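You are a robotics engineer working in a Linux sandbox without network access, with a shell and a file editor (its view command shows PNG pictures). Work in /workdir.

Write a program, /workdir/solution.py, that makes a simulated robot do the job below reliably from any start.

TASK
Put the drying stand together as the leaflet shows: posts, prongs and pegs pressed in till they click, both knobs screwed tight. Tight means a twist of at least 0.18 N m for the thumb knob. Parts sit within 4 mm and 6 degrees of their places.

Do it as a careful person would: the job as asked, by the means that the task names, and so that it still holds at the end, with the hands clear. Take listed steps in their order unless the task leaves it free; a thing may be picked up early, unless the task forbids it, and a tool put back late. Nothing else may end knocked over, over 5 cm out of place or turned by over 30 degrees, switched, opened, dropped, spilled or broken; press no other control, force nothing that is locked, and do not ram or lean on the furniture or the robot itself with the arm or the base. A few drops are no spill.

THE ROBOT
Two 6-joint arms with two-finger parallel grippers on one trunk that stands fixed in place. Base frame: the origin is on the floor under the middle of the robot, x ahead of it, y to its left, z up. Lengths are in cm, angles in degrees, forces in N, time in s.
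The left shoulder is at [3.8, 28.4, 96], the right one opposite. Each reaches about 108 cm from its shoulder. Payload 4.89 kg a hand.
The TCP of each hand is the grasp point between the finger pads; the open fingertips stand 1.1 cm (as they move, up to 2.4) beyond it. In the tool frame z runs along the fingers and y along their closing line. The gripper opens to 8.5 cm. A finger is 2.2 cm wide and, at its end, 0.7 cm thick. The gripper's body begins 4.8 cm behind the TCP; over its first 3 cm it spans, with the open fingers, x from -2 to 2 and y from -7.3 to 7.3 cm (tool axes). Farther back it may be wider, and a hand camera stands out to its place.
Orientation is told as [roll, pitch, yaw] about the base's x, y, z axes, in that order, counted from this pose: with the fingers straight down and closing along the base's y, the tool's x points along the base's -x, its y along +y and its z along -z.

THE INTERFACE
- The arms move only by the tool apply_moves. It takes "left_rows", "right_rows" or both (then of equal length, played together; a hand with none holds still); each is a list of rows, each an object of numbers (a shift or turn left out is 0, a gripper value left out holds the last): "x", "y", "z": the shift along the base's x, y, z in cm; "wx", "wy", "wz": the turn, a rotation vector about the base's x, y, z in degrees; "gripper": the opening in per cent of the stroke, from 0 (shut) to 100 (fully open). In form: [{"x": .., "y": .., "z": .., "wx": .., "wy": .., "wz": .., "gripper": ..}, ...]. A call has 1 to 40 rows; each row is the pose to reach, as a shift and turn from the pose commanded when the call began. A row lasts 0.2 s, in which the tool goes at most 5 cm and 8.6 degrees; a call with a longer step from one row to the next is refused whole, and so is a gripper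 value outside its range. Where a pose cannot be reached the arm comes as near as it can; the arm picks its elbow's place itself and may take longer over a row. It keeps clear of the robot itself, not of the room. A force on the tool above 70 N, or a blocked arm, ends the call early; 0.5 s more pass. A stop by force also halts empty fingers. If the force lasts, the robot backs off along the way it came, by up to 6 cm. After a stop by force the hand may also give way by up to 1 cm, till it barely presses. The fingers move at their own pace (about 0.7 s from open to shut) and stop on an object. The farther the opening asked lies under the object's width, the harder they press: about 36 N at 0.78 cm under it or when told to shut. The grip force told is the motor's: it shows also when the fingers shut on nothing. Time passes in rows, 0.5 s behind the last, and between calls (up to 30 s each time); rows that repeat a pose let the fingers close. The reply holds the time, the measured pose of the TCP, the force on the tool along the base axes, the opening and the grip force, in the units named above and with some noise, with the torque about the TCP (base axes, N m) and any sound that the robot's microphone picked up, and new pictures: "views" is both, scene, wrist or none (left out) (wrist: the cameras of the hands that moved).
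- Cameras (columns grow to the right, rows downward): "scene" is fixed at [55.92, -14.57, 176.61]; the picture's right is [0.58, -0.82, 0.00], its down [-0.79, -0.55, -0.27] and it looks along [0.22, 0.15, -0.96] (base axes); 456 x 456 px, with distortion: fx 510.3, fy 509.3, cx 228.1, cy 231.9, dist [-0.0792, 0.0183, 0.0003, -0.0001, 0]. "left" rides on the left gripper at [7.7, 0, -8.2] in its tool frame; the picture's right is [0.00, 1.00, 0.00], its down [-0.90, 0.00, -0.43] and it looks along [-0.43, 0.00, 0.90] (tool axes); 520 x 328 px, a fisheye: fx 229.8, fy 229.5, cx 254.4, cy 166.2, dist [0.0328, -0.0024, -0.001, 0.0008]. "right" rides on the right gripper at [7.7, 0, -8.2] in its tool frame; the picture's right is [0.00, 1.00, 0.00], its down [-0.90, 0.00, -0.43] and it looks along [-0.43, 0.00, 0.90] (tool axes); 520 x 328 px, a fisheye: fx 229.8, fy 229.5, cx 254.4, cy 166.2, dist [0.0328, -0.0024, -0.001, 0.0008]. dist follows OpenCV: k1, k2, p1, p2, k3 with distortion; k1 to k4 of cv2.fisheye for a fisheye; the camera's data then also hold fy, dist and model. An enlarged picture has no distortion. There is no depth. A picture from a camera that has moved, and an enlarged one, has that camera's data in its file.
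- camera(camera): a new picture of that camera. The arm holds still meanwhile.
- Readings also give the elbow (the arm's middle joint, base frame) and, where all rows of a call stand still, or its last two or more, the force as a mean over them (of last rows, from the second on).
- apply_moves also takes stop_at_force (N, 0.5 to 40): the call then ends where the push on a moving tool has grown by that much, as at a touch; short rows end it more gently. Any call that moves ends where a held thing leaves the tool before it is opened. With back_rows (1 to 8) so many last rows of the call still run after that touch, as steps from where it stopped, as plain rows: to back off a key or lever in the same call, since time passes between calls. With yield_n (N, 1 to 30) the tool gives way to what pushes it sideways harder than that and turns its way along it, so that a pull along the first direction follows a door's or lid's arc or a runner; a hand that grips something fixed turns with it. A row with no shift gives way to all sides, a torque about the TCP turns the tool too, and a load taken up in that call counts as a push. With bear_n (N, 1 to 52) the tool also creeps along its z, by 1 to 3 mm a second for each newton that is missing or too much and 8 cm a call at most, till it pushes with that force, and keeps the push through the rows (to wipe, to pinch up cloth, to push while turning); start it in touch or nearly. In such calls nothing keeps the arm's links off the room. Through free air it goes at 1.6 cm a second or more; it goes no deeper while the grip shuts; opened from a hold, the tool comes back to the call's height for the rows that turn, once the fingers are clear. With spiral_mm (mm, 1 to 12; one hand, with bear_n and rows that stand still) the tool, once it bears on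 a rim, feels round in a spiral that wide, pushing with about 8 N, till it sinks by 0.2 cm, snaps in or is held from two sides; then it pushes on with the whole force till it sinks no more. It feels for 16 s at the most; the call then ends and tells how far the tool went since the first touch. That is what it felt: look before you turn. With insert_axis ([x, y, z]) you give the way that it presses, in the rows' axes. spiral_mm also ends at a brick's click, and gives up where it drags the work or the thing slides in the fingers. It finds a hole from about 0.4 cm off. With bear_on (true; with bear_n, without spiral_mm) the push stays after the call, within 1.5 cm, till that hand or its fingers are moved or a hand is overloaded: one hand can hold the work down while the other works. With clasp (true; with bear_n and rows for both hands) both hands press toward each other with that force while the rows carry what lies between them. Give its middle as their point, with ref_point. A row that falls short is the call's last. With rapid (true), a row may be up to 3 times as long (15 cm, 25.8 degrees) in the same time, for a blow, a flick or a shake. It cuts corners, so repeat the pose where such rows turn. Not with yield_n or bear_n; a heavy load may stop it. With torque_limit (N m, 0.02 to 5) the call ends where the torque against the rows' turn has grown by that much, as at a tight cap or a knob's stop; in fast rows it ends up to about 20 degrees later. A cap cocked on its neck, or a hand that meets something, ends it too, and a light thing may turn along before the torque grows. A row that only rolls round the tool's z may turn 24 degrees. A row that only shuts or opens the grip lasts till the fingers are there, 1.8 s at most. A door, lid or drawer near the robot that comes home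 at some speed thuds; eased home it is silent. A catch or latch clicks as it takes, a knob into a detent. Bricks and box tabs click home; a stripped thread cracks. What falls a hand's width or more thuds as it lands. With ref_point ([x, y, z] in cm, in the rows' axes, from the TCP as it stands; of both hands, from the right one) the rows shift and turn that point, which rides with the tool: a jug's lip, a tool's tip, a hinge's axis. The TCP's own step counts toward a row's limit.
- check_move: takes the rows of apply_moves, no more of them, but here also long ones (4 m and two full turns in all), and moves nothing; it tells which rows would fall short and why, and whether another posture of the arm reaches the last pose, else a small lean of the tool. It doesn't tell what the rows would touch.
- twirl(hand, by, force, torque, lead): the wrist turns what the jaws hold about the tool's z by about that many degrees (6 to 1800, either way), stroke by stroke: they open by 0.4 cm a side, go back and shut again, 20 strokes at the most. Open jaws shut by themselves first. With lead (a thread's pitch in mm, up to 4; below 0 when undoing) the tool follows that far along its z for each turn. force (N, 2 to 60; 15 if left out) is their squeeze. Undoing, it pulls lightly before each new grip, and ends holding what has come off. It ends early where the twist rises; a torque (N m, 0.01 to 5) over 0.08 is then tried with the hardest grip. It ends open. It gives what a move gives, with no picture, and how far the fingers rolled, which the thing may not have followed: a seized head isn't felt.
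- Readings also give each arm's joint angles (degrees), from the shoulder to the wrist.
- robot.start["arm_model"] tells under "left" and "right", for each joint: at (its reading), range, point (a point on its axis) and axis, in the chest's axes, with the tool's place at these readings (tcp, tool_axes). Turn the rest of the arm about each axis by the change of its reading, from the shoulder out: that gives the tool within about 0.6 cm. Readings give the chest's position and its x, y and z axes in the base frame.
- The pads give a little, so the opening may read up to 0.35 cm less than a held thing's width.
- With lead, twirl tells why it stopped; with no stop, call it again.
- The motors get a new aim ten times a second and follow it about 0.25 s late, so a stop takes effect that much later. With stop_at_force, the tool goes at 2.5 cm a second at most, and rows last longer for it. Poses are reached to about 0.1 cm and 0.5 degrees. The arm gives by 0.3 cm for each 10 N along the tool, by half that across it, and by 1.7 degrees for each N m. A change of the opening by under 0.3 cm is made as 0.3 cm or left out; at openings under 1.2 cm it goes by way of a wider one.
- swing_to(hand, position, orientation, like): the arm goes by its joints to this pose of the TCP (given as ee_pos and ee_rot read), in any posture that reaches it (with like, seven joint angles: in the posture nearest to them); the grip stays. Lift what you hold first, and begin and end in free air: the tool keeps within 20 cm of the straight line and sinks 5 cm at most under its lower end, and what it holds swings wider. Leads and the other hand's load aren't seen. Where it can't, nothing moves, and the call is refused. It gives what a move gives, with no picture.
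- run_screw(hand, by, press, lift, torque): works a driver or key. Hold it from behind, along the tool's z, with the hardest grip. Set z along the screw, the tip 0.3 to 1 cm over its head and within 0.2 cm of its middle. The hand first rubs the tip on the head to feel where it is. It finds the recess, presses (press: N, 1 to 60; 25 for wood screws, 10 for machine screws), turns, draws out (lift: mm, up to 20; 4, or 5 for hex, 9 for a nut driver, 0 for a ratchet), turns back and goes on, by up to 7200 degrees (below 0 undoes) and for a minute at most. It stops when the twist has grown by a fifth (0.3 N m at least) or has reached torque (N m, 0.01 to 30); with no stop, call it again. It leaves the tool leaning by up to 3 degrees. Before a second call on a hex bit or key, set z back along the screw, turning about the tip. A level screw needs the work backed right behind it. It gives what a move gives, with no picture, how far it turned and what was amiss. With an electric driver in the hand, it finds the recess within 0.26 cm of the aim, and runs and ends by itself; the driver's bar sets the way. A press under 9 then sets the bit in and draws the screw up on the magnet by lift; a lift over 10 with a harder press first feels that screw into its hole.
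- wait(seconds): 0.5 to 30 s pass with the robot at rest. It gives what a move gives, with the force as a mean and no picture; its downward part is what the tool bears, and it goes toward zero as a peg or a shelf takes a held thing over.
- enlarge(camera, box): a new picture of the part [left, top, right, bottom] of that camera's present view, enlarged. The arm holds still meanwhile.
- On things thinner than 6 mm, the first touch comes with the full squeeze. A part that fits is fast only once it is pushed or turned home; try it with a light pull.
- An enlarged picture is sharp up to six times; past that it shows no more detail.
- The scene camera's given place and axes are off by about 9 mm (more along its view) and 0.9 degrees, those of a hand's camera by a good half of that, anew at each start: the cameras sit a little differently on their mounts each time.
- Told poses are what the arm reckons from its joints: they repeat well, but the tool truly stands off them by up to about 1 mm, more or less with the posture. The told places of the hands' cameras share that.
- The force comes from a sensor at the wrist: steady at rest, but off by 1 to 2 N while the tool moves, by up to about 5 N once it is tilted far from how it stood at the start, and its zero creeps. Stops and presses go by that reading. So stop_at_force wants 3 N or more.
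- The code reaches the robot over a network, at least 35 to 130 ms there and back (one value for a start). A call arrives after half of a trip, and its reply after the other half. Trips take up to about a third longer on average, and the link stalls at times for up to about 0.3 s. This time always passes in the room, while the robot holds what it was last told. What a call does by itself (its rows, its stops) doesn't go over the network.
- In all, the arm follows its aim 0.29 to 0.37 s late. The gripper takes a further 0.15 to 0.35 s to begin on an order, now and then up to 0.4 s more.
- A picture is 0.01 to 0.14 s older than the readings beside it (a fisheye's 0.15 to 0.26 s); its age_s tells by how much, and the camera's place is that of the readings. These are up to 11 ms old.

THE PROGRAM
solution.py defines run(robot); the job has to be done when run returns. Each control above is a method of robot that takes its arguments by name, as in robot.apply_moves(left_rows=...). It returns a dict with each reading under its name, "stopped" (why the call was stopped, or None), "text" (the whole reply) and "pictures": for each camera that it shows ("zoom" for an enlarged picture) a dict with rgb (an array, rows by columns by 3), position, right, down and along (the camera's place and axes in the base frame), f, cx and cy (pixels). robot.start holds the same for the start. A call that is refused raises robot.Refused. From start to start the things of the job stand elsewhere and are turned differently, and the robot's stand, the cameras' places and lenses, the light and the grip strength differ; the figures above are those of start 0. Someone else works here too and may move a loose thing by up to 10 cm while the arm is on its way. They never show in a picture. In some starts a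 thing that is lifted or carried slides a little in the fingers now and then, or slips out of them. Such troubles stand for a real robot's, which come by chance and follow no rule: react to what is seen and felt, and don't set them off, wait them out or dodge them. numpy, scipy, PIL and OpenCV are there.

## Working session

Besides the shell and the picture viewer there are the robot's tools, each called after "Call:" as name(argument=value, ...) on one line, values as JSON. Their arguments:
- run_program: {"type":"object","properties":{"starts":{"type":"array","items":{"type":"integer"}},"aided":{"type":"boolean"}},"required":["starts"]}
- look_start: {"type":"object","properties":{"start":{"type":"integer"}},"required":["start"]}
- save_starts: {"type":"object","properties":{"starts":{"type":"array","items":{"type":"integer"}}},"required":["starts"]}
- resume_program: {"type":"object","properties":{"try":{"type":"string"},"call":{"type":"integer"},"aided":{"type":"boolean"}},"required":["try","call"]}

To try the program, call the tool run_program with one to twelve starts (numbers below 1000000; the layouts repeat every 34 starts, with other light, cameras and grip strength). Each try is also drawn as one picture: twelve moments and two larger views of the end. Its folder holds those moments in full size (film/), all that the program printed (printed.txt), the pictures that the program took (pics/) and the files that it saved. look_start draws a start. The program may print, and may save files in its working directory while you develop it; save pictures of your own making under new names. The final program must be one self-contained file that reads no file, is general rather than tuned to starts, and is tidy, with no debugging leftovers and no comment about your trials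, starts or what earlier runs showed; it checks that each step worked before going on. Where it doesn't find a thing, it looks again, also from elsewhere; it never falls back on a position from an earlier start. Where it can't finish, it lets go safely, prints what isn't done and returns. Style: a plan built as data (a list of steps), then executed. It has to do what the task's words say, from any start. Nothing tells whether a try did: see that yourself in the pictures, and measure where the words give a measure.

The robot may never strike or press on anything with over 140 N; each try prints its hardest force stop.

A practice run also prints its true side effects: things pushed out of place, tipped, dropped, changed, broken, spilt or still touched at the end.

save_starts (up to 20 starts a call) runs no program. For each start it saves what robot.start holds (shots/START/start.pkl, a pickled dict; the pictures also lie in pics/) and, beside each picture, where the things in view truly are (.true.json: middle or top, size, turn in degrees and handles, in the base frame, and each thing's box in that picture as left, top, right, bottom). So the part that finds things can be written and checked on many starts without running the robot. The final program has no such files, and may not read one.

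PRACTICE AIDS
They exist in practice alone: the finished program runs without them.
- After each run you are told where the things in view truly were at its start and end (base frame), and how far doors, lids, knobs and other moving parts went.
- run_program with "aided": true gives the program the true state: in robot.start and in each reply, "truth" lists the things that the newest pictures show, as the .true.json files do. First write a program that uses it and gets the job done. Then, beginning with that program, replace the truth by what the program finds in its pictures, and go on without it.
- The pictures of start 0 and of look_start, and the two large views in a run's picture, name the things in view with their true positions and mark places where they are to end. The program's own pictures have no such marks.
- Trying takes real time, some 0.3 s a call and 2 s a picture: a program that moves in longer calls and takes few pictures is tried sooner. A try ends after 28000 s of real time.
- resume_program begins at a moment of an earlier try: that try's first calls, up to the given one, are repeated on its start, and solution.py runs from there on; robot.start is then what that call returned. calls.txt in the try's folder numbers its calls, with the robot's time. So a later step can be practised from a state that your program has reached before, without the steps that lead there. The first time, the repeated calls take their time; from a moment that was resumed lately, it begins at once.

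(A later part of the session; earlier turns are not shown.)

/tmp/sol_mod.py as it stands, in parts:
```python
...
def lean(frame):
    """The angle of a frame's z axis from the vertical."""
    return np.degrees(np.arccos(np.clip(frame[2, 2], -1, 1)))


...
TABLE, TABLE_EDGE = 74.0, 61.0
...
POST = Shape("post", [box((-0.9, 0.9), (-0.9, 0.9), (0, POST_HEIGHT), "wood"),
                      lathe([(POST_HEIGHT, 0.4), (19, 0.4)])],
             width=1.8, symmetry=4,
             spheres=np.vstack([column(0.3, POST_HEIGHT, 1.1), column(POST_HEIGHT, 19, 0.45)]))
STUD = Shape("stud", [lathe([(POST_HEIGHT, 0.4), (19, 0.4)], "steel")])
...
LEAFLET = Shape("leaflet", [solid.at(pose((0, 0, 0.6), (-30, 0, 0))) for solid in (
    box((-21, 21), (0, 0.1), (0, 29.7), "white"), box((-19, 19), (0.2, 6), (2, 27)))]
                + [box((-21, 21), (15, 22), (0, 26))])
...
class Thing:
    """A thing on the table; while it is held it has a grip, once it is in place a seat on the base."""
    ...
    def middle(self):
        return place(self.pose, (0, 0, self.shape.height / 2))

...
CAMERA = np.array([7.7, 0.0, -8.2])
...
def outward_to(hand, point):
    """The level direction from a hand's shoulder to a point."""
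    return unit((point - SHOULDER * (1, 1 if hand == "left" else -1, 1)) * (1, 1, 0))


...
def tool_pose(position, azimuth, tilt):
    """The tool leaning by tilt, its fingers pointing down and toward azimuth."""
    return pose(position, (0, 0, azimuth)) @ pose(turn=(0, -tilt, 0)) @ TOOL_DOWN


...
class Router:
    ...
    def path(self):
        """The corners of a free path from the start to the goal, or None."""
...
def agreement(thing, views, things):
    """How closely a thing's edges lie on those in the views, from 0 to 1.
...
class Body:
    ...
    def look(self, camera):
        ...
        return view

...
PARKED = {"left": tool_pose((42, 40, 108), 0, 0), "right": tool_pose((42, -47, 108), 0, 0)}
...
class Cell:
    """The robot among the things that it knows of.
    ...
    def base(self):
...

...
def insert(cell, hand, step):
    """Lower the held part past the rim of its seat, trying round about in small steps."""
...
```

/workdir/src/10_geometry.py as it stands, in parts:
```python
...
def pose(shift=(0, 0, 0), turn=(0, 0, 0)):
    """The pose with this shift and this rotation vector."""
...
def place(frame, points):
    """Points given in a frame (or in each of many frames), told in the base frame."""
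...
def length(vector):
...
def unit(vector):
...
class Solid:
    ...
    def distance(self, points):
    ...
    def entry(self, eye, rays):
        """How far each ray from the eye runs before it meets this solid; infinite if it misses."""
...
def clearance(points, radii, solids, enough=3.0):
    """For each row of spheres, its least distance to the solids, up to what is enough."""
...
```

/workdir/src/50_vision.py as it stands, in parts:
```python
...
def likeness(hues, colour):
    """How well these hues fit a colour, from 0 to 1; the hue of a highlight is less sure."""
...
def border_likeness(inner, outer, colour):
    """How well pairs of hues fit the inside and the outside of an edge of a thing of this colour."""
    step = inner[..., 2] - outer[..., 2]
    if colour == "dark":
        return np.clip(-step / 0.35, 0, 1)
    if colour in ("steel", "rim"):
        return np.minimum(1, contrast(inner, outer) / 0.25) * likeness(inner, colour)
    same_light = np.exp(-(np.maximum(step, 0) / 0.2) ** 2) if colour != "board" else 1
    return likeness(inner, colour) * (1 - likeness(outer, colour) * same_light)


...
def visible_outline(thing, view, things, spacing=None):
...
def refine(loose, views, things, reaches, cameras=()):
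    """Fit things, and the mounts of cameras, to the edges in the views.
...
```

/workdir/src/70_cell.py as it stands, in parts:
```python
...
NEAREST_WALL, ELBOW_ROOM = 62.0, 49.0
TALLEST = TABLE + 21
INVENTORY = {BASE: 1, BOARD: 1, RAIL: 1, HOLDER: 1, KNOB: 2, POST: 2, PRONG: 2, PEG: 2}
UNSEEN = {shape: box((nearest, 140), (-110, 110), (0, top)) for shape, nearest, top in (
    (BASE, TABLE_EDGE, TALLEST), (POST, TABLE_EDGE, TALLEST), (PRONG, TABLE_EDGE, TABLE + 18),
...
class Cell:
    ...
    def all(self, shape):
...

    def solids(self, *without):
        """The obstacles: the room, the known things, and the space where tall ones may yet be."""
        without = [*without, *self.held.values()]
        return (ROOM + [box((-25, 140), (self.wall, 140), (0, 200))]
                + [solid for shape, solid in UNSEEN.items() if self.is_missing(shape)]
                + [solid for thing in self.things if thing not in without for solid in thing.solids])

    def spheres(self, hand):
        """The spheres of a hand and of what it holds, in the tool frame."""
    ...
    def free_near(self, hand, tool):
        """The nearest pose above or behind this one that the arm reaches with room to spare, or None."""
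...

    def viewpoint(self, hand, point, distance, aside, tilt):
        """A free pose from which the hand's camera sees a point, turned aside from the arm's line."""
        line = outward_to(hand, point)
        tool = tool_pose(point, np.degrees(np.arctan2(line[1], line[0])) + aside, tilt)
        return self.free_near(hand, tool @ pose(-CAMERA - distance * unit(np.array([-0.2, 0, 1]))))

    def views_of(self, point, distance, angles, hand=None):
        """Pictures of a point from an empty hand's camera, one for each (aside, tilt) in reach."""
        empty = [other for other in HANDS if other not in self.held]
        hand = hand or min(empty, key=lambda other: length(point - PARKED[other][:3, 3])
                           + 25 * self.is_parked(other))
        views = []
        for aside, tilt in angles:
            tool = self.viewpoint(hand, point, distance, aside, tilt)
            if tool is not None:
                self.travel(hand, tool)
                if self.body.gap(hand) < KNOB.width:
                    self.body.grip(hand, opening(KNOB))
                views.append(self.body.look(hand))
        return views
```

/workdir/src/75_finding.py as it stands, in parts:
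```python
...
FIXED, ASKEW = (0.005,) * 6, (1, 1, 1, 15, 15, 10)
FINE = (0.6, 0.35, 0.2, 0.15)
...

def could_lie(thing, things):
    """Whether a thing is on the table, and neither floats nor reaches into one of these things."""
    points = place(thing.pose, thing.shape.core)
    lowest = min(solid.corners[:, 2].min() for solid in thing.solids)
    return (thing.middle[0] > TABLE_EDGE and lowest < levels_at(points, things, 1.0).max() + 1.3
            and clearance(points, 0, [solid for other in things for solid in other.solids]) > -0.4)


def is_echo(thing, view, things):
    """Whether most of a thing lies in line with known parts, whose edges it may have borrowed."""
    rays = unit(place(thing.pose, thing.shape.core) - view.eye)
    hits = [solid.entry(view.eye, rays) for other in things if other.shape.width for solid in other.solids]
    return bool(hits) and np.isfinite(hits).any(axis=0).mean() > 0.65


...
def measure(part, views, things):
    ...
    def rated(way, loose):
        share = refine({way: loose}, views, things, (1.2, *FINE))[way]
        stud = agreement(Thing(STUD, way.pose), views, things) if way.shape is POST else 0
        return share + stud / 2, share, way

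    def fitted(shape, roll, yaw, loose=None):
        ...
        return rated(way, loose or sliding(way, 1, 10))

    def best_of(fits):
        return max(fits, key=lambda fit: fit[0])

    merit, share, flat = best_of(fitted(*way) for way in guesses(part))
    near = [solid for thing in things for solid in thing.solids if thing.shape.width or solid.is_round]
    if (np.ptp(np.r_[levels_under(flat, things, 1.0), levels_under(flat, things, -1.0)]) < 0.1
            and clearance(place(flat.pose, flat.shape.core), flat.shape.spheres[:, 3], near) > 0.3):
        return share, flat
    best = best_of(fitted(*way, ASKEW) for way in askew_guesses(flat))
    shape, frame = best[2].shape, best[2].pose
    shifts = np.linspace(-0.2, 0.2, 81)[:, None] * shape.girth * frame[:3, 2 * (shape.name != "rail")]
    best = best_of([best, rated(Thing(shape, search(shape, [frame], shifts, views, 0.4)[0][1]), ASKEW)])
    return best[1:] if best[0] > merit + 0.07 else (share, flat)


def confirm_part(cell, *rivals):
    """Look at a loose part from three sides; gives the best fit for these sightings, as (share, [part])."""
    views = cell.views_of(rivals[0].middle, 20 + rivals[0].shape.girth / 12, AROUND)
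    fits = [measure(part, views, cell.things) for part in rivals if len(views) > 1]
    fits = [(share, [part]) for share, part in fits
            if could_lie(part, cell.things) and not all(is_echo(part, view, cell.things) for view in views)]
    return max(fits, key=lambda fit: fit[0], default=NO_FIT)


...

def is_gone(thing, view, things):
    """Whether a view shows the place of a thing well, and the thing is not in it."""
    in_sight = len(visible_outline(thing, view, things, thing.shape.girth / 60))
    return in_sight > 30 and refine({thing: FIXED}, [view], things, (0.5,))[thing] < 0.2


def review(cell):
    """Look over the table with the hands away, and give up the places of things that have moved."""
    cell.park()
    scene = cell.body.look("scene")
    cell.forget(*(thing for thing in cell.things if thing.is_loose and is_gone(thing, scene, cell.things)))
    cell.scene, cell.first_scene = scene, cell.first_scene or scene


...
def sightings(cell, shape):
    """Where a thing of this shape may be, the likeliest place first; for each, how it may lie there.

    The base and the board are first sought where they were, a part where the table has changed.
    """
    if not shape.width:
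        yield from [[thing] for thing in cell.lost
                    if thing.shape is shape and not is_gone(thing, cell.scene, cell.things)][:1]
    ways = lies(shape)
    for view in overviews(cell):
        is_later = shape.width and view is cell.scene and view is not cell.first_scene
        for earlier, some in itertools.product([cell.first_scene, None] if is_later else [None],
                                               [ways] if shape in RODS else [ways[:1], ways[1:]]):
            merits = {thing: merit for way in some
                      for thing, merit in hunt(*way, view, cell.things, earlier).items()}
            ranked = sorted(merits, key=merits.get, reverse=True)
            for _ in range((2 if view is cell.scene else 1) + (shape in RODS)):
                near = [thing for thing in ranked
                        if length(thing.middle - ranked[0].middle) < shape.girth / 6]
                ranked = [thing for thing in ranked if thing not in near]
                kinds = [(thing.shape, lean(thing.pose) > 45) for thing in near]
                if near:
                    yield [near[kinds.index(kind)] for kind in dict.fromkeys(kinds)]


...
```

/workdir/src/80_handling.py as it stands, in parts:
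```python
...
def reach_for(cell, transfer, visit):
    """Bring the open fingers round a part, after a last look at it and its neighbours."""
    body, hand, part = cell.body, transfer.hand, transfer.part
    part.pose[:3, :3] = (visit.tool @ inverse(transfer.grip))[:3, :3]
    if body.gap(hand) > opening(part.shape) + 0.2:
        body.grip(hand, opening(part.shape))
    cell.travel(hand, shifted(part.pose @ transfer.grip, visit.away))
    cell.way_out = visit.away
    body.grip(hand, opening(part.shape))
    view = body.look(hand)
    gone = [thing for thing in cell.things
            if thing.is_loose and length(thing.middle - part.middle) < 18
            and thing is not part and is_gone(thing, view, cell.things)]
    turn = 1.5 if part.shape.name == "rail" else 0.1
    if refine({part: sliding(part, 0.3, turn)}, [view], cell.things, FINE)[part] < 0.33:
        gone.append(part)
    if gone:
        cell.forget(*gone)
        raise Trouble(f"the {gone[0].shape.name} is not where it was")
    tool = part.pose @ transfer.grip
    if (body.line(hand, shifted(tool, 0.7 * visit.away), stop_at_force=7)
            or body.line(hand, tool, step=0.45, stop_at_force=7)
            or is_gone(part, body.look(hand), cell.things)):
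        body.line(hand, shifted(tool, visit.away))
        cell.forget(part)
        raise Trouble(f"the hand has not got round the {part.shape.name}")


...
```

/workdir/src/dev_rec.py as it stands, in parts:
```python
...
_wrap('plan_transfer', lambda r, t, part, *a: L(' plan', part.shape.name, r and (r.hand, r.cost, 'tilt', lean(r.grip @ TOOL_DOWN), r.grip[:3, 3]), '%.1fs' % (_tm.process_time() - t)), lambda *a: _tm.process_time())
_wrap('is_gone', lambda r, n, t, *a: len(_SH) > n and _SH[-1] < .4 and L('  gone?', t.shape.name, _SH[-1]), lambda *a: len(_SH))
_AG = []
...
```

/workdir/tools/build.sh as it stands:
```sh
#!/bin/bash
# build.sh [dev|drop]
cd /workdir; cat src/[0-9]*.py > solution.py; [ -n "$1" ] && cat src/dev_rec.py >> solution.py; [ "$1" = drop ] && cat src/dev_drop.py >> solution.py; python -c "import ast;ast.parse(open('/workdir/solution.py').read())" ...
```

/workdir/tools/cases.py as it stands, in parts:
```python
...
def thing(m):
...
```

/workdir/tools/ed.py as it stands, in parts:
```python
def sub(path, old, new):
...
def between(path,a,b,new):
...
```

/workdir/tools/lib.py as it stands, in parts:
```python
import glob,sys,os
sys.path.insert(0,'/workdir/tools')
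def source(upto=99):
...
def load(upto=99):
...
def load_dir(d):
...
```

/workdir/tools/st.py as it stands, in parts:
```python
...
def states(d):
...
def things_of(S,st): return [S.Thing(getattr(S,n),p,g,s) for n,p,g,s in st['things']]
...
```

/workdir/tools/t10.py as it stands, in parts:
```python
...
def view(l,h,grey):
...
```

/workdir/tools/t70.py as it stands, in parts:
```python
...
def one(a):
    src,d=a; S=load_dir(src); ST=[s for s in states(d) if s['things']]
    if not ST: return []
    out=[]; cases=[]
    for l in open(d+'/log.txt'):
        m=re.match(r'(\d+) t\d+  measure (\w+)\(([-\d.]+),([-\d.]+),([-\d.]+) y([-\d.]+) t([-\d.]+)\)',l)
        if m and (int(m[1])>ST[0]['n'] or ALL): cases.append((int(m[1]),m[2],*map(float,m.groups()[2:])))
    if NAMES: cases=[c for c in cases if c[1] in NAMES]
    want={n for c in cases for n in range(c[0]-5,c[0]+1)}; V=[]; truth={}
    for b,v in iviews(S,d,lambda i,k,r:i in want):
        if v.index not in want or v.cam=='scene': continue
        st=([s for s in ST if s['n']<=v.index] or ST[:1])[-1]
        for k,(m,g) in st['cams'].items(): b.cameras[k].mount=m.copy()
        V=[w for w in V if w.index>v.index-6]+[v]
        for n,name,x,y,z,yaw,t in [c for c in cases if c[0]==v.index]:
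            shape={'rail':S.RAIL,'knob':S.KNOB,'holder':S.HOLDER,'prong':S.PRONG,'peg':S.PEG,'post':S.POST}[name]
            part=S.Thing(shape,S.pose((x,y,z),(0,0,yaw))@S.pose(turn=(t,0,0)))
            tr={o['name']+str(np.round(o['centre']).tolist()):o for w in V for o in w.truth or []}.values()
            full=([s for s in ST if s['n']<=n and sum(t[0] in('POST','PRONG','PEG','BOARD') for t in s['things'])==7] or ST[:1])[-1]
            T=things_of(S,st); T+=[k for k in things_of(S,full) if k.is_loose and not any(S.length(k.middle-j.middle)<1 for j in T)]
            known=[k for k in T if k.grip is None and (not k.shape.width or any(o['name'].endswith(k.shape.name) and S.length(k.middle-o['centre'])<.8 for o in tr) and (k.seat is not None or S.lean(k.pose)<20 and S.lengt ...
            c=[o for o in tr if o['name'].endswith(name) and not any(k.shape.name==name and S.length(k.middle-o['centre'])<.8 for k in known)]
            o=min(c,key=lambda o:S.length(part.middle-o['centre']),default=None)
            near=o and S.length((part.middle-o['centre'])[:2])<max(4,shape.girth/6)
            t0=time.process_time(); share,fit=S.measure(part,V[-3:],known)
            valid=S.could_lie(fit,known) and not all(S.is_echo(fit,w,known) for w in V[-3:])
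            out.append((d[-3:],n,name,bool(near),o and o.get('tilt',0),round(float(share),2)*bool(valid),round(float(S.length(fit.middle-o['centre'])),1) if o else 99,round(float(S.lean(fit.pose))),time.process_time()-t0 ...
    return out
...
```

```bash
cd /workdir; rm -rf src_ctx11; cp -r src src_ctx11; python - <<'EOF'
import sys; sys.path.insert(0,'/workdir/tools')
from ed import *
# 2a
sub('50_vision.py','''    """How well pairs of hues fit the inside and the outside of an edge of a thing of this colour."""
''','''    """How well pairs of hues fit the inside and the outside of an edge of a thing of this colour.

    Where the light has burnt the picture out, a pale thing shows no colour of its own.
    """
''')
sub('50_vision.py','''    return likeness(inner, colour) * (1 - likeness(outer, colour) * same_light)
''','''    burnt = np.clip((inner[..., 3] - 0.95) / 0.3, 0, 0.7) * (inner[..., 0] < 0.05) * (colour == "cream")
    return np.maximum(likeness(inner, colour), burnt) * (1 - likeness(outer, colour) * same_light)
''')
# 2b
between('70_cell.py','    def viewpoint(','    def views_of(','''    def viewpoint(self, hand, point, distance, aside, tilt):
        """A free pose from which the hand's camera sees a point, turned aside from the arm's line.

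        If the point is hidden or out of sight from there, the nearest angles that show it are taken.
        """
        line, blind = outward_to(hand, point), []
        screens = [solid for thing in self.things for solid in thing.solids if solid.distance(point) > 0]
        for turn, tip in sorted(itertools.product((0, 20, -20, 40, -40), (0, -15, 15, 30)), key=np.linalg.norm):
            tool = tool_pose(point, np.degrees(np.arctan2(line[1], line[0])) + aside + turn, tilt + tip)
            tool = self.free_near(hand, tool @ pose(-CAMERA - distance * SIGHT))
            if tool is not None:
                eye = place(tool, CAMERA)
                ray = unit(point - eye)
                if ray @ tool[:3, :3] @ SIGHT > 0.94 and all(
                        solid.entry(eye, ray[None]) > length(point - eye) for solid in screens):
                    return tool
                blind.append(tool)
        return blind[0] if blind else None

''')
sub('70_cell.py','''TALLEST = TABLE + 21
''','''TALLEST = TABLE + 21
SIGHT = unit(np.array([-0.2, 0, 1]))
''')
# 2c
sub('75_finding.py','''    """Whether most of a thing lies in line with known parts, whose edges it may have borrowed."""
    rays = unit(place(thing.pose, thing.shape.core) - view.eye)
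    hits = [solid.entry(view.eye, rays) for other in things if other.shape.width for solid in other.solids]
''','''    """Whether most of a thing lies in line with known parts or the ring, whose edges it may have borrowed."""
    rays = unit(place(thing.pose, thing.shape.core) - view.eye)
    hits = [solid.entry(view.eye, rays) for other in things for solid in other.solids
            if other.shape.width or solid.colour == thing.shape.solids[0].colour == "cream"]
''')
sub('75_finding.py','''def could_lie(thing, things):''','''def room_round(part, solids):
    return clearance(place(part.pose, part.shape.core), part.shape.spheres[:, 3], solids)


def could_lie(thing, things):''')
sub('75_finding.py','''            and clearance(place(flat.pose, flat.shape.core), flat.shape.spheres[:, 3], near) > 0.3):''','''            and room_round(flat, near) > 0.3):''')
sub('75_finding.py','''    fits = [(share, [part]) for share, part in fits
            if could_lie(part, cell.things) and not all(is_echo(part, view, cell.things) for view in views)]
''','''    fits = [(share, [part]) for share, part in fits if is_real(part, views, cell.things)]
''')
sub('75_finding.py','''def confirm_part(cell, *rivals):''','''def is_real(part, views, things):
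    """Whether a measured part lies as a part can, and shows edges of its own."""
    return (could_lie(part, things) and not all(is_echo(part, view, things) for view in views)
            and room_round(part, [solid for thing in things for solid in thing.solids]) > -0.9)


def confirm_part(cell, *rivals):''')
# 1
between('75_finding.py','def is_gone(','def review(','''def is_gone(cell, thing, view):
    """Whether a view shows the place of a thing well, and the thing is not in it."""
    in_sight = len(visible_outline(thing, view, cell.things, thing.shape.girth / 60))
    return in_sight > 30 and refine({thing: FIXED}, [view], cell.things, (0.5,))[thing] < 0.2 - cell.trust(thing)


''')
sub('75_finding.py','is_gone(thing, scene, cell.things)','is_gone(cell, thing, scene)')
sub('75_finding.py','is_gone(thing, cell.scene, cell.things)','is_gone(cell, thing, cell.scene)')
sub('80_handling.py','''    gone = [thing for thing in cell.things
            if thing.is_loose and length(thing.middle - part.middle) < 18
            and thing is not part and is_gone(thing, view, cell.things)]
''','''    gone = [thing for thing in cell.things
            if thing.is_loose and thing.shape is not LEAFLET and length(thing.middle - part.middle) < 18
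            and thing is not part and is_gone(cell, thing, view)]
''')
sub('80_handling.py','[view], cell.things, FINE)[part] < 0.33:','[view], cell.things, FINE)[part] < 0.33 - cell.trust(part):')
sub('80_handling.py','is_gone(part, body.look(hand), cell.things)','is_gone(cell, part, body.look(hand))')
sub('70_cell.py','''    def solids(self, *without):''','''    def trust(self, thing):
        """How much worse a thing may look than usual, having been given up and found again in one place."""
        return 0.1 * sum(lost is not thing and lost.shape is thing.shape
                         and length(lost.middle - thing.middle) < 1 for lost in self.lost)

    def solids(self, *without):''')
sub('dev_rec.py',"lambda r, n, t, *a: len(_SH) > n","lambda r, n, c, t, *a: len(_SH) > n")
EOF
sed -n 60,130p src/10_geometry.py; grep -n "is_gone" tools/*.py | cut -c1-80 | head
```

```text
def turn_between(start, end):
    """The rotation vector that takes one frame's axes to another's."""
    change = end[..., :3, :3] @ np.swapaxes(start[..., :3, :3], -1, -2)
    return Rotation.from_matrix(change).as_rotvec(degrees=True)


def length(vector):
    return np.linalg.norm(vector, axis=-1)


def unit(vector):
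    return vector / np.maximum(length(vector), 1e-9)[..., None]


def lean(frame):
    """The angle of a frame's z axis from the vertical."""
    return np.degrees(np.arccos(np.clip(frame[2, 2], -1, 1)))


def heading(frame):
    """How far a frame is turned about the vertical; one that lies counts as rolled about its x."""
    if 45 < lean(frame) < 135:
        return np.degrees(np.arctan2(frame[0, 2], -frame[1, 2]))
    return np.degrees(np.arctan2(frame[1, 0], frame[0, 0]))


def circle(x, y, z, radius, count=32):
    angle = np.arange(count) * 2 * np.pi / count
    return np.c_[x + radius * np.cos(angle), y + radius * np.sin(angle), np.full(count, z)]


def rectangle(x, y, z, half_x, half_y):
    return np.array([(x + a * half_x, y + b * half_y, z)
                     for a, b in ((1, 1), (-1, 1), (-1, -1), (1, -1))])


def grid(x_range, y_range, step):
    """Level shifts that fill two ranges."""
    x, y = np.meshgrid(np.arange(x_range[0], x_range[1] + 1e-6, step),
                       np.arange(y_range[0], y_range[1] + 1e-6, step))
    return np.c_[x.ravel(), y.ravel(), np.zeros(x.size)]


@dataclass(eq=False)
class Solid:
    """A convex piece: its corners for the cameras, and a box or cylinder for collisions."""
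    corners: np.ndarray
    frame: np.ndarray
    half: np.ndarray
    is_round: bool
    colour: str = None

    def at(self, frame):
        return Solid(place(frame, self.corners), frame @ self.frame, self.half, self.is_round,
                     self.colour)

    def distance(self, points):
        beyond = np.abs((points - self.frame[:3, 3]) @ self.frame[:3, :3])
        if self.is_round:
            beyond = np.c_[np.hypot(beyond[:, 0], beyond[:, 1]), beyond[:, 2]] - self.half[1:]
        else:
            beyond -= self.half
        return length(np.maximum(beyond, 0)) + np.minimum(beyond.max(axis=1), 0)

    def entry(self, eye, rays):
        """How far each ray from the eye runs before it meets this solid; infinite if it misses."""
        eye, rays = (eye - self.frame[:3, 3]) @ self.frame[:3, :3], rays @ self.frame[:3, :3] + 1e-9
        ends = np.sort([(-self.half - eye) / rays, (self.half - eye) / rays], axis=0)
        enter, leave = ends[0].max(axis=1), ends[1].min(axis=1)
        if self.is_round:
            square = (rays[:, :2] ** 2).sum(axis=1)
```

```bash
cd /workdir; python - <<'EOF'
import sys; sys.path.insert(0,'/workdir/tools')
from ed import *
sub('70_cell.py','if solid.distance(point) > 0]','if solid.distance(point[None]) > 0]')
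s=open('/workdir/tools/t70.py').read()
s=s.replace("valid=S.could_lie(fit,known) and not all(S.is_echo(fit,w,known) for w in V[-3:])","valid=S.is_real(fit,V[-3:],known) if hasattr(S,'is_real') else S.could_lie(fit,known) and not all(S.is_echo(fit,w,known) for w in V[-3:])")
open('/workdir/tools/t70.py','w').write(s)
EOF
tools/build.sh dev; cd tools; time python t70.py src '027_start21[19]' knob all | cut -c1-1800; grep -n "reach\|not where" ../runs/027_start219/log.txt | sed -n 4,14p | cut -c1-170
```

```text
2569 solution.py
knob 53 good 9 low 0.00@219 0.00@219 0.53@219 0.56@219 0.56@219 0.61@219 cpu 2.0
   bad 211:469(T180 t154 q0.39 e6.1) 219:364(T0 t150 q0.41 e3.4) 219:445(T0 t97 q0.41 e5.4) 219:451(T0 t90 q0.51 e0.6) 219:457(T0 t90 q0.41 e0.6) 219:499(T0 t90 q0.58 e0.7) 219:543(T0 t18 q0.61 e0.6) 219:559(T0 t66 q0.52 e0.7)
67:180 t462   reach left knob(73.88,-29.46,74.00 y-41.5 t0.0) T[73.8, -29.4, 75.0] z74.0 y-75 t0 q [0.78 0.93] sweep 0.00
80:210 t514   reach left knob(91.40,1.68,93.75 y36.3 t0.0) T[91.4, 1.6, 94.7] z93.7 y-88 t0 q [0.49 0.83] sweep 130
125:343 t853 TROUBLE the knob is not where it was
179:527 t1380 TROUBLE the knob is not where it was
200:562 t1466 TROUBLE the prong is not where it was
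213:586 t1524 TROUBLE the knob is not where it was
real	0m59.287s
user	1m50.544s
sys	0m0.245s
```

```bash
cd /workdir/tools; python -c "
import pickle
for r in pickle.load(open('/tmp/t70_src.pkl','rb')):
    if r[0]=='219' and r[6]<1.2: print(r[:8])
"; sed -n 170,215p ../runs/027_start219/log.txt | cut -c1-170; python t73.py 219 knob 343 527 | grep share
```

```text
('219', 89, 'knob', True, 0, 0.63, 0.2, 0)
('219', 95, 'knob', True, 0, 0.56, 0.2, 0)
('219', 370, 'knob', True, 0, 0.61, 0.0, 0)
('219', 376, 'knob', True, 0, 0.56, 0.0, 0)
('219', 418, 'knob', True, 0, 0.53, 0.5, 90)
('219', 451, 'knob', True, 0, 0.51, 0.6, 90)
('219', 457, 'knob', True, 0, 0.41, 0.6, 90)
('219', 499, 'knob', True, 0, 0.58, 0.7, 90)
('219', 524, 'knob', True, 0, 0.0, 0.5, 6)
('219', 543, 'knob', True, 0, 0.61, 0.6, 18)
('219', 559, 'knob', True, 0, 0.52, 0.7, 66)
('219', 583, 'knob', True, 0, 0.0, 0.4, 11)
510 t1340   gone? board 0.39
510 t1340   gone? peg 0.35
510 t1340  review [base board post post prong prong peg peg leaflet rail holder knob]
516 t1351   sits None 0.12 None base(87.58,14.02,74.00 y-93.8 t0.0) T[87.6, 13.9, 76.1] z74.0 y-94 t0
524 t1372  measure knob(90.09,-32.24,74.87 y-0.0 t0.0) -> [0.55 knob(89.72,-31.69,76.12 y-16.0 t21.8)]
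524 t1372 found knob(89.72,-31.69,76.12 y-16.0 t21.8) T[89.8, -31.7, 75.8] z74.8 y87 t0 q 0.55 1
524 t1372  plan knob [left 3.59 tilt 12.00 [-0.28 0.00 2.90]] 0.4s
524 t1372  plan knob [right 1.90 tilt 31.00 [-0.81 0.00 2.95]] 0.3s
527 t1380   gone? board 0.28
527 t1380 TROUBLE the knob is not where it was
527 t1380 == knob 2
530 t1386   gone? peg 0.34
530 t1386  review [base board post post prong prong peg peg leaflet rail holder knob]
536 t1397   sits None 0.10 None base(87.59,14.00,74.00 y-93.8 t0.0) T[87.6, 13.9, 76.1] z74.0 y-94 t0
543 t1416  measure knob(90.09,-32.24,74.87 y-0.0 t0.0) -> [0.57 knob(89.55,-31.88,75.36 y78.6 t0.9)]
543 t1416 found knob(89.55,-31.88,75.36 y78.6 t0.9) T[89.8, -31.7, 75.8] z74.8 y87 t0 q 0.57 1
543 t1416  plan knob None 0.1s
543 t1416  shove knob(89.55,-31.88,75.36 y78.6 t0.9) None
543 t1416 TROUBLE no way to take the knob to its place
543 t1416 == knob 2
546 t1428   gone? peg 0.36
546 t1428  review [base board post post prong prong peg peg leaflet rail holder knob]
552 t1439   sits None 0.09 None base(87.57,14.00,74.00 y-93.8 t0.0) T[87.6, 13.9, 76.1] z74.0 y-94 t0
559 t1458  measure knob(90.09,-32.23,74.87 y-0.0 t0.0) -> [0.56 knob(89.56,-31.71,76.22 y-25.0 t20.9)]
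559 t1458 found knob(89.56,-31.71,76.22 y-25.0 t20.9) T[89.8, -31.7, 75.8] z74.8 y87 t0 q 0.56 1
559 t1458  plan knob [left 3.59 tilt 12.00 [-0.28 0.00 2.90]] 0.4s
559 t1458  plan knob [right 1.92 tilt 22.00 [-0.55 0.00 2.96]] 0.3s
562 t1466   gone? board 0.20
562 t1466   gone? prong 0.26
562 t1466   gone? prong 0.20
562 t1466 TROUBLE the prong is not where it was
562 t1466 == knob 2
565 t1473  review [base post post leaflet rail holder knob]
565 t1473   gone? board 0.39
569 t1480   board 0.98 [0.56 0.63 0.02 0.05 0.80 0.77 0.86 0.77 0.13 0.48 0.02 0.01 0.02 0.00 0.00 0.02]
569 t1480 found board(87.73,-21.74,74.00 y-89.3 t0.0) T[87.9, -21.7, 75.3] z74.0 y-89 t0 q 0.98 5
569 t1480   scene [-0.64 -0.34 -1.62 0.37 -1.01 1.20] [0.77 0.88 0.98 0.75 0.96 0.97 0.94 0.95]
576 t1497   sits None 0.07 None base(87.59,14.00,74.00 y-93.8 t0.0) T[87.6, 13.9, 76.1] z74.0 y-94 t0
583 t1516  measure knob(90.05,-32.26,74.86 y-0.0 t0.0) -> [0.66 knob(89.66,-31.91,75.25 y-19.1 t4.1)]
583 t1516 found knob(89.66,-31.91,75.25 y-19.1 t4.1) T[89.8, -31.7, 75.8] z74.8 y87 t0 q 0.66 1
583 t1516  plan knob None 0.1s
583 t1516  plan knob [left 3.60 tilt 12.00 [-0.28 0.00 2.90]] 0.3s
583 t1516  plan knob [right 2.41 tilt 39.00 [-1.04 0.00 2.88]] 0.1s
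586 t1524 TROUBLE the knob is not where it was
343 knob(88.37,-17.95,74.80 y-18.0 t0.0) [88.2, -17.9, 75.8] share 0.54 brightest 255.0
527 knob(89.58,-31.85,74.80 y87.0 t0.0) [89.8, -31.7, 75.8] share 0.79 brightest 255.0
```

```bash
cd /workdir; python - <<'EOF'
import sys; sys.path.insert(0,'/workdir/tools')
from ed import *
between('75_finding.py','def is_real(','def confirm_part(','')
sub('75_finding.py','''    fits = [(share, [part]) for share, part in fits if is_real(part, views, cell.things)]
''','''    fits = [(share, [part]) for share, part in fits
            if could_lie(part, cell.things) and not all(is_echo(part, view, cell.things) for view in views)]
''')
sub('75_finding.py','''        stud = agreement(Thing(STUD, way.pose), views, things) if way.shape is POST else 0
        return share + stud / 2, share, way
''','''        share *= room_round(way, [solid for thing in things for solid in thing.solids]) > -0.9
        stud = agreement(Thing(STUD, way.pose), views, things) if way.shape is POST else 0
        return share + stud / 2 - 0.05 * (lean(way.pose) > 45), share, way
''')
EOF
tools/build.sh dev; cd tools; cat > t74.py <<'EOF'
# viewpoints for the loose parts in recorded states: angle off the sight line, hidden?, time
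from st import *
import time
S=load_dir(sys.argv[1])
for start in sys.argv[2:]:
    d=sorted(glob.glob('/workdir/runs/*_start'+start))[-1]; st=[s for s in states(d) if s['things']][0]
    class B:
        gap=staticmethod(lambda h:4.0)
    cell=S.Cell.__new__(S.Cell); cell.body=B; cell.held={}; cell.things=things_of(S,st); cell.wall=max(62,cell.base.pose[1,3]+49); cell.lost=[]
    every=list(cell.things); out=[]
    for p in every:
        if p.shape.name not in('knob','rail','holder'): continue
        cell.things=[k for k in every if k is not p]
        hand=min(S.HANDS,key=lambda o:S.length(p.middle-S.PARKED[o][:3,3])); t0=time.process_time(); r=[]
        for a,t in S.AROUND:
            tool=cell.viewpoint(hand,p.middle,20+p.shape.girth/12,a,t)
            if tool is None: r.append('none'); continue
            eye=S.place(tool,S.CAMERA); ray=S.unit(p.middle-eye); sight=tool[:3,:3]@S.unit(np.array([-.2,0,1]))
            hid=any(s.entry(eye,ray[None])<S.length(p.middle-eye) for k in cell.things for s in k.solids if s.distance(p.middle[None])>0)
            r.append('%d/%d/%dcm o%d%s'%(np.degrees(np.arctan2(ray[1],ray[0])),-np.degrees(np.arcsin(ray[2])),S.length(p.middle-eye),np.degrees(np.arccos(min(1,ray@sight))),' HID'*hid))
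        print(start,p.shape.name,p.middle.round()[:2],hand[0],' | '.join(r),'%.1fs'%(time.process_time()-t0))
EOF
python t74.py src_ctx11 219 205 213; echo; python t74.py src 219 205 213 204 206 208
```

```text
2565 solution.py
219 rail [ 81. -22.] r 65/56/25cm o0 | 15/84/25cm o9 | -34/56/25cm o0 0.0s
219 holder [ 86. -11.] r 70/56/23cm o0 | 20/65/25cm o28 | -29/56/23cm o0 0.0s
219 knob [ 74. -30.] r 60/56/21cm o0 | -169/86/21cm o0 | -39/56/21cm o0 0.0s
219 knob [ 88. -18.] r 59/56/23cm o3 | 16/67/22cm o25 | -33/59/23cm o2 0.0s
205 rail [ 76. -16.] r 70/56/25cm o0 | -159/86/25cm o0 | -29/56/25cm o0 0.0s
205 holder [81. -7.] r 75/56/23cm o0 | 25/69/24cm o23 | -24/56/23cm o0 0.0s
205 knob [ 66. -13.] r 76/56/21cm o0 | -153/86/21cm o0 | -23/56/21cm o0 0.0s
205 knob [ 82. -16.] r 68/59/23cm o2 | 18/79/25cm o14 | -31/56/21cm o0 0.0s
213 rail [ 71. -15.] r 72/56/25cm o0 | -157/86/25cm o0 | -27/56/25cm o0 0.0s
213 holder [81. -1.] l 20/56/23cm o0 | -29/61/26cm o31 | -79/56/23cm o0 0.0s
213 knob [ 80. -14.] r 70/56/21cm o0 | 20/84/25cm o9 | -29/56/21cm o0 0.0s
213 knob [83. -8.] r 67/53/22cm o4 | 23/67/22cm o25 | -26/56/21cm o0 0.0s

219 rail [ 81. -22.] r 65/56/25cm o0 | 15/84/25cm o9 | -34/56/25cm o0 0.0s
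219 holder [ 86. -11.] r 70/56/23cm o0 | 20/73/23cm o4 | -29/56/23cm o0 0.0s
219 knob [ 74. -30.] r 60/56/21cm o0 | -169/86/21cm o0 | -39/56/21cm o0 0.0s
219 knob [ 88. -18.] r 59/56/23cm o3 | 16/70/24cm o8 | -33/59/23cm o2 0.0s
205 rail [ 76. -16.] r 70/56/25cm o0 | -159/86/25cm o0 | -29/56/25cm o0 0.0s
205 holder [81. -7.] r 75/56/23cm o0 | 25/73/23cm o4 | -24/56/23cm o0 0.0s
205 knob [ 66. -13.] r 76/56/21cm o0 | -153/86/21cm o0 | -23/56/21cm o0 0.0s
205 knob [ 82. -16.] r 68/59/23cm o2 | 18/79/25cm o14 | -31/56/21cm o0 0.0s
213 rail [ 71. -15.] r 72/56/25cm o0 | -157/86/25cm o0 | -27/56/25cm o0 0.0s
213 holder [81. -1.] l 20/56/23cm o0 | -29/69/24cm o9 | -79/56/23cm o0 0.0s
213 knob [ 80. -14.] r 70/56/21cm o0 | 20/84/25cm o9 | -29/56/21cm o0 0.0s
213 knob [83. -8.] r 67/53/22cm o4 | 23/70/24cm o8 | -26/56/21cm o0 0.0s
204 rail [ 76. -17.] r 69/56/25cm o0 | -160/86/25cm o0 | -30/56/25cm o0 0.0s
204 holder [82. -2.] l 20/56/23cm o0 | -29/69/24cm o9 | -79/56/23cm o0 0.0s
204 knob [ 80. -15.] r 70/56/21cm o0 | 20/84/25cm o9 | -29/56/21cm o0 0.0s
204 knob [ 70. -15.] r 72/56/21cm o0 | -157/86/21cm o0 | -27/56/21cm o0 0.0s
206 rail [ 76. -17.] r 69/56/25cm o0 | -160/86/25cm o0 | -30/56/25cm o0 0.0s
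206 holder [81. -7.] r 75/56/23cm o0 | 25/73/23cm o4 | -24/56/23cm o0 0.0s
206 knob [ 70. -17.] r 71/56/21cm o0 | -158/86/21cm o0 | -28/56/21cm o0 0.0s
206 knob [ 83. -17.] r 61/53/22cm o4 | 17/75/26cm o18 | -32/56/21cm o0 0.0s
208 rail [ 71. -12.] r 75/56/25cm o0 | -154/86/25cm o0 | -24/56/25cm o0 0.0s
208 holder [75. 10.] l 25/56/23cm o0 | -24/88/23cm o4 | -74/56/23cm o0 0.0s
208 knob [83. -2.] l 20/56/21cm o0 | -29/66/25cm o12 | -72/59/25cm o4 0.0s
208 knob [ 78. -11.] r 72/56/21cm o0 | 22/82/21cm o10 | -27/56/21cm o0 0.0s
```

```bash
cd /workdir/tools; time python t70.py src '027_*' knob,rail,holder all | cut -c1-1200
```

```text
holder 12 good 12 low 0.60@219 0.60@224 0.62@211 0.65@210 0.65@213 0.66@205 cpu 0.4
   bad 
knob 77 good 31 low 0.53@205 0.53@210 0.53@219 0.53@224 0.54@208 0.56@210 cpu 1.9
   bad 211:469(T180 t154 q0.39 e6.1) 219:364(T0 t150 q0.41 e3.4) 219:445(T0 t97 q0.41 e5.4) 219:451(T0 t90 q0.51 e0.6) 219:457(T0 t90 q0.41 e0.6) 219:499(T0 t90 q0.58 e0.7) 219:524(T0 t31 q0.57 e1.4) 219:543(T0 t18 q0.61 e0.6) 219:559(T0 t29 q0.60 e1.4) 219:583(T0 t27 q0.69 e0.6)
rail 19 good 15 low 0.32@219 0.39@219 0.39@219 0.59@224 0.62@210 0.65@227 cpu 1.2
   bad 
real	1m36.720s
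user	3m5.138s
sys	0m0.220s
```

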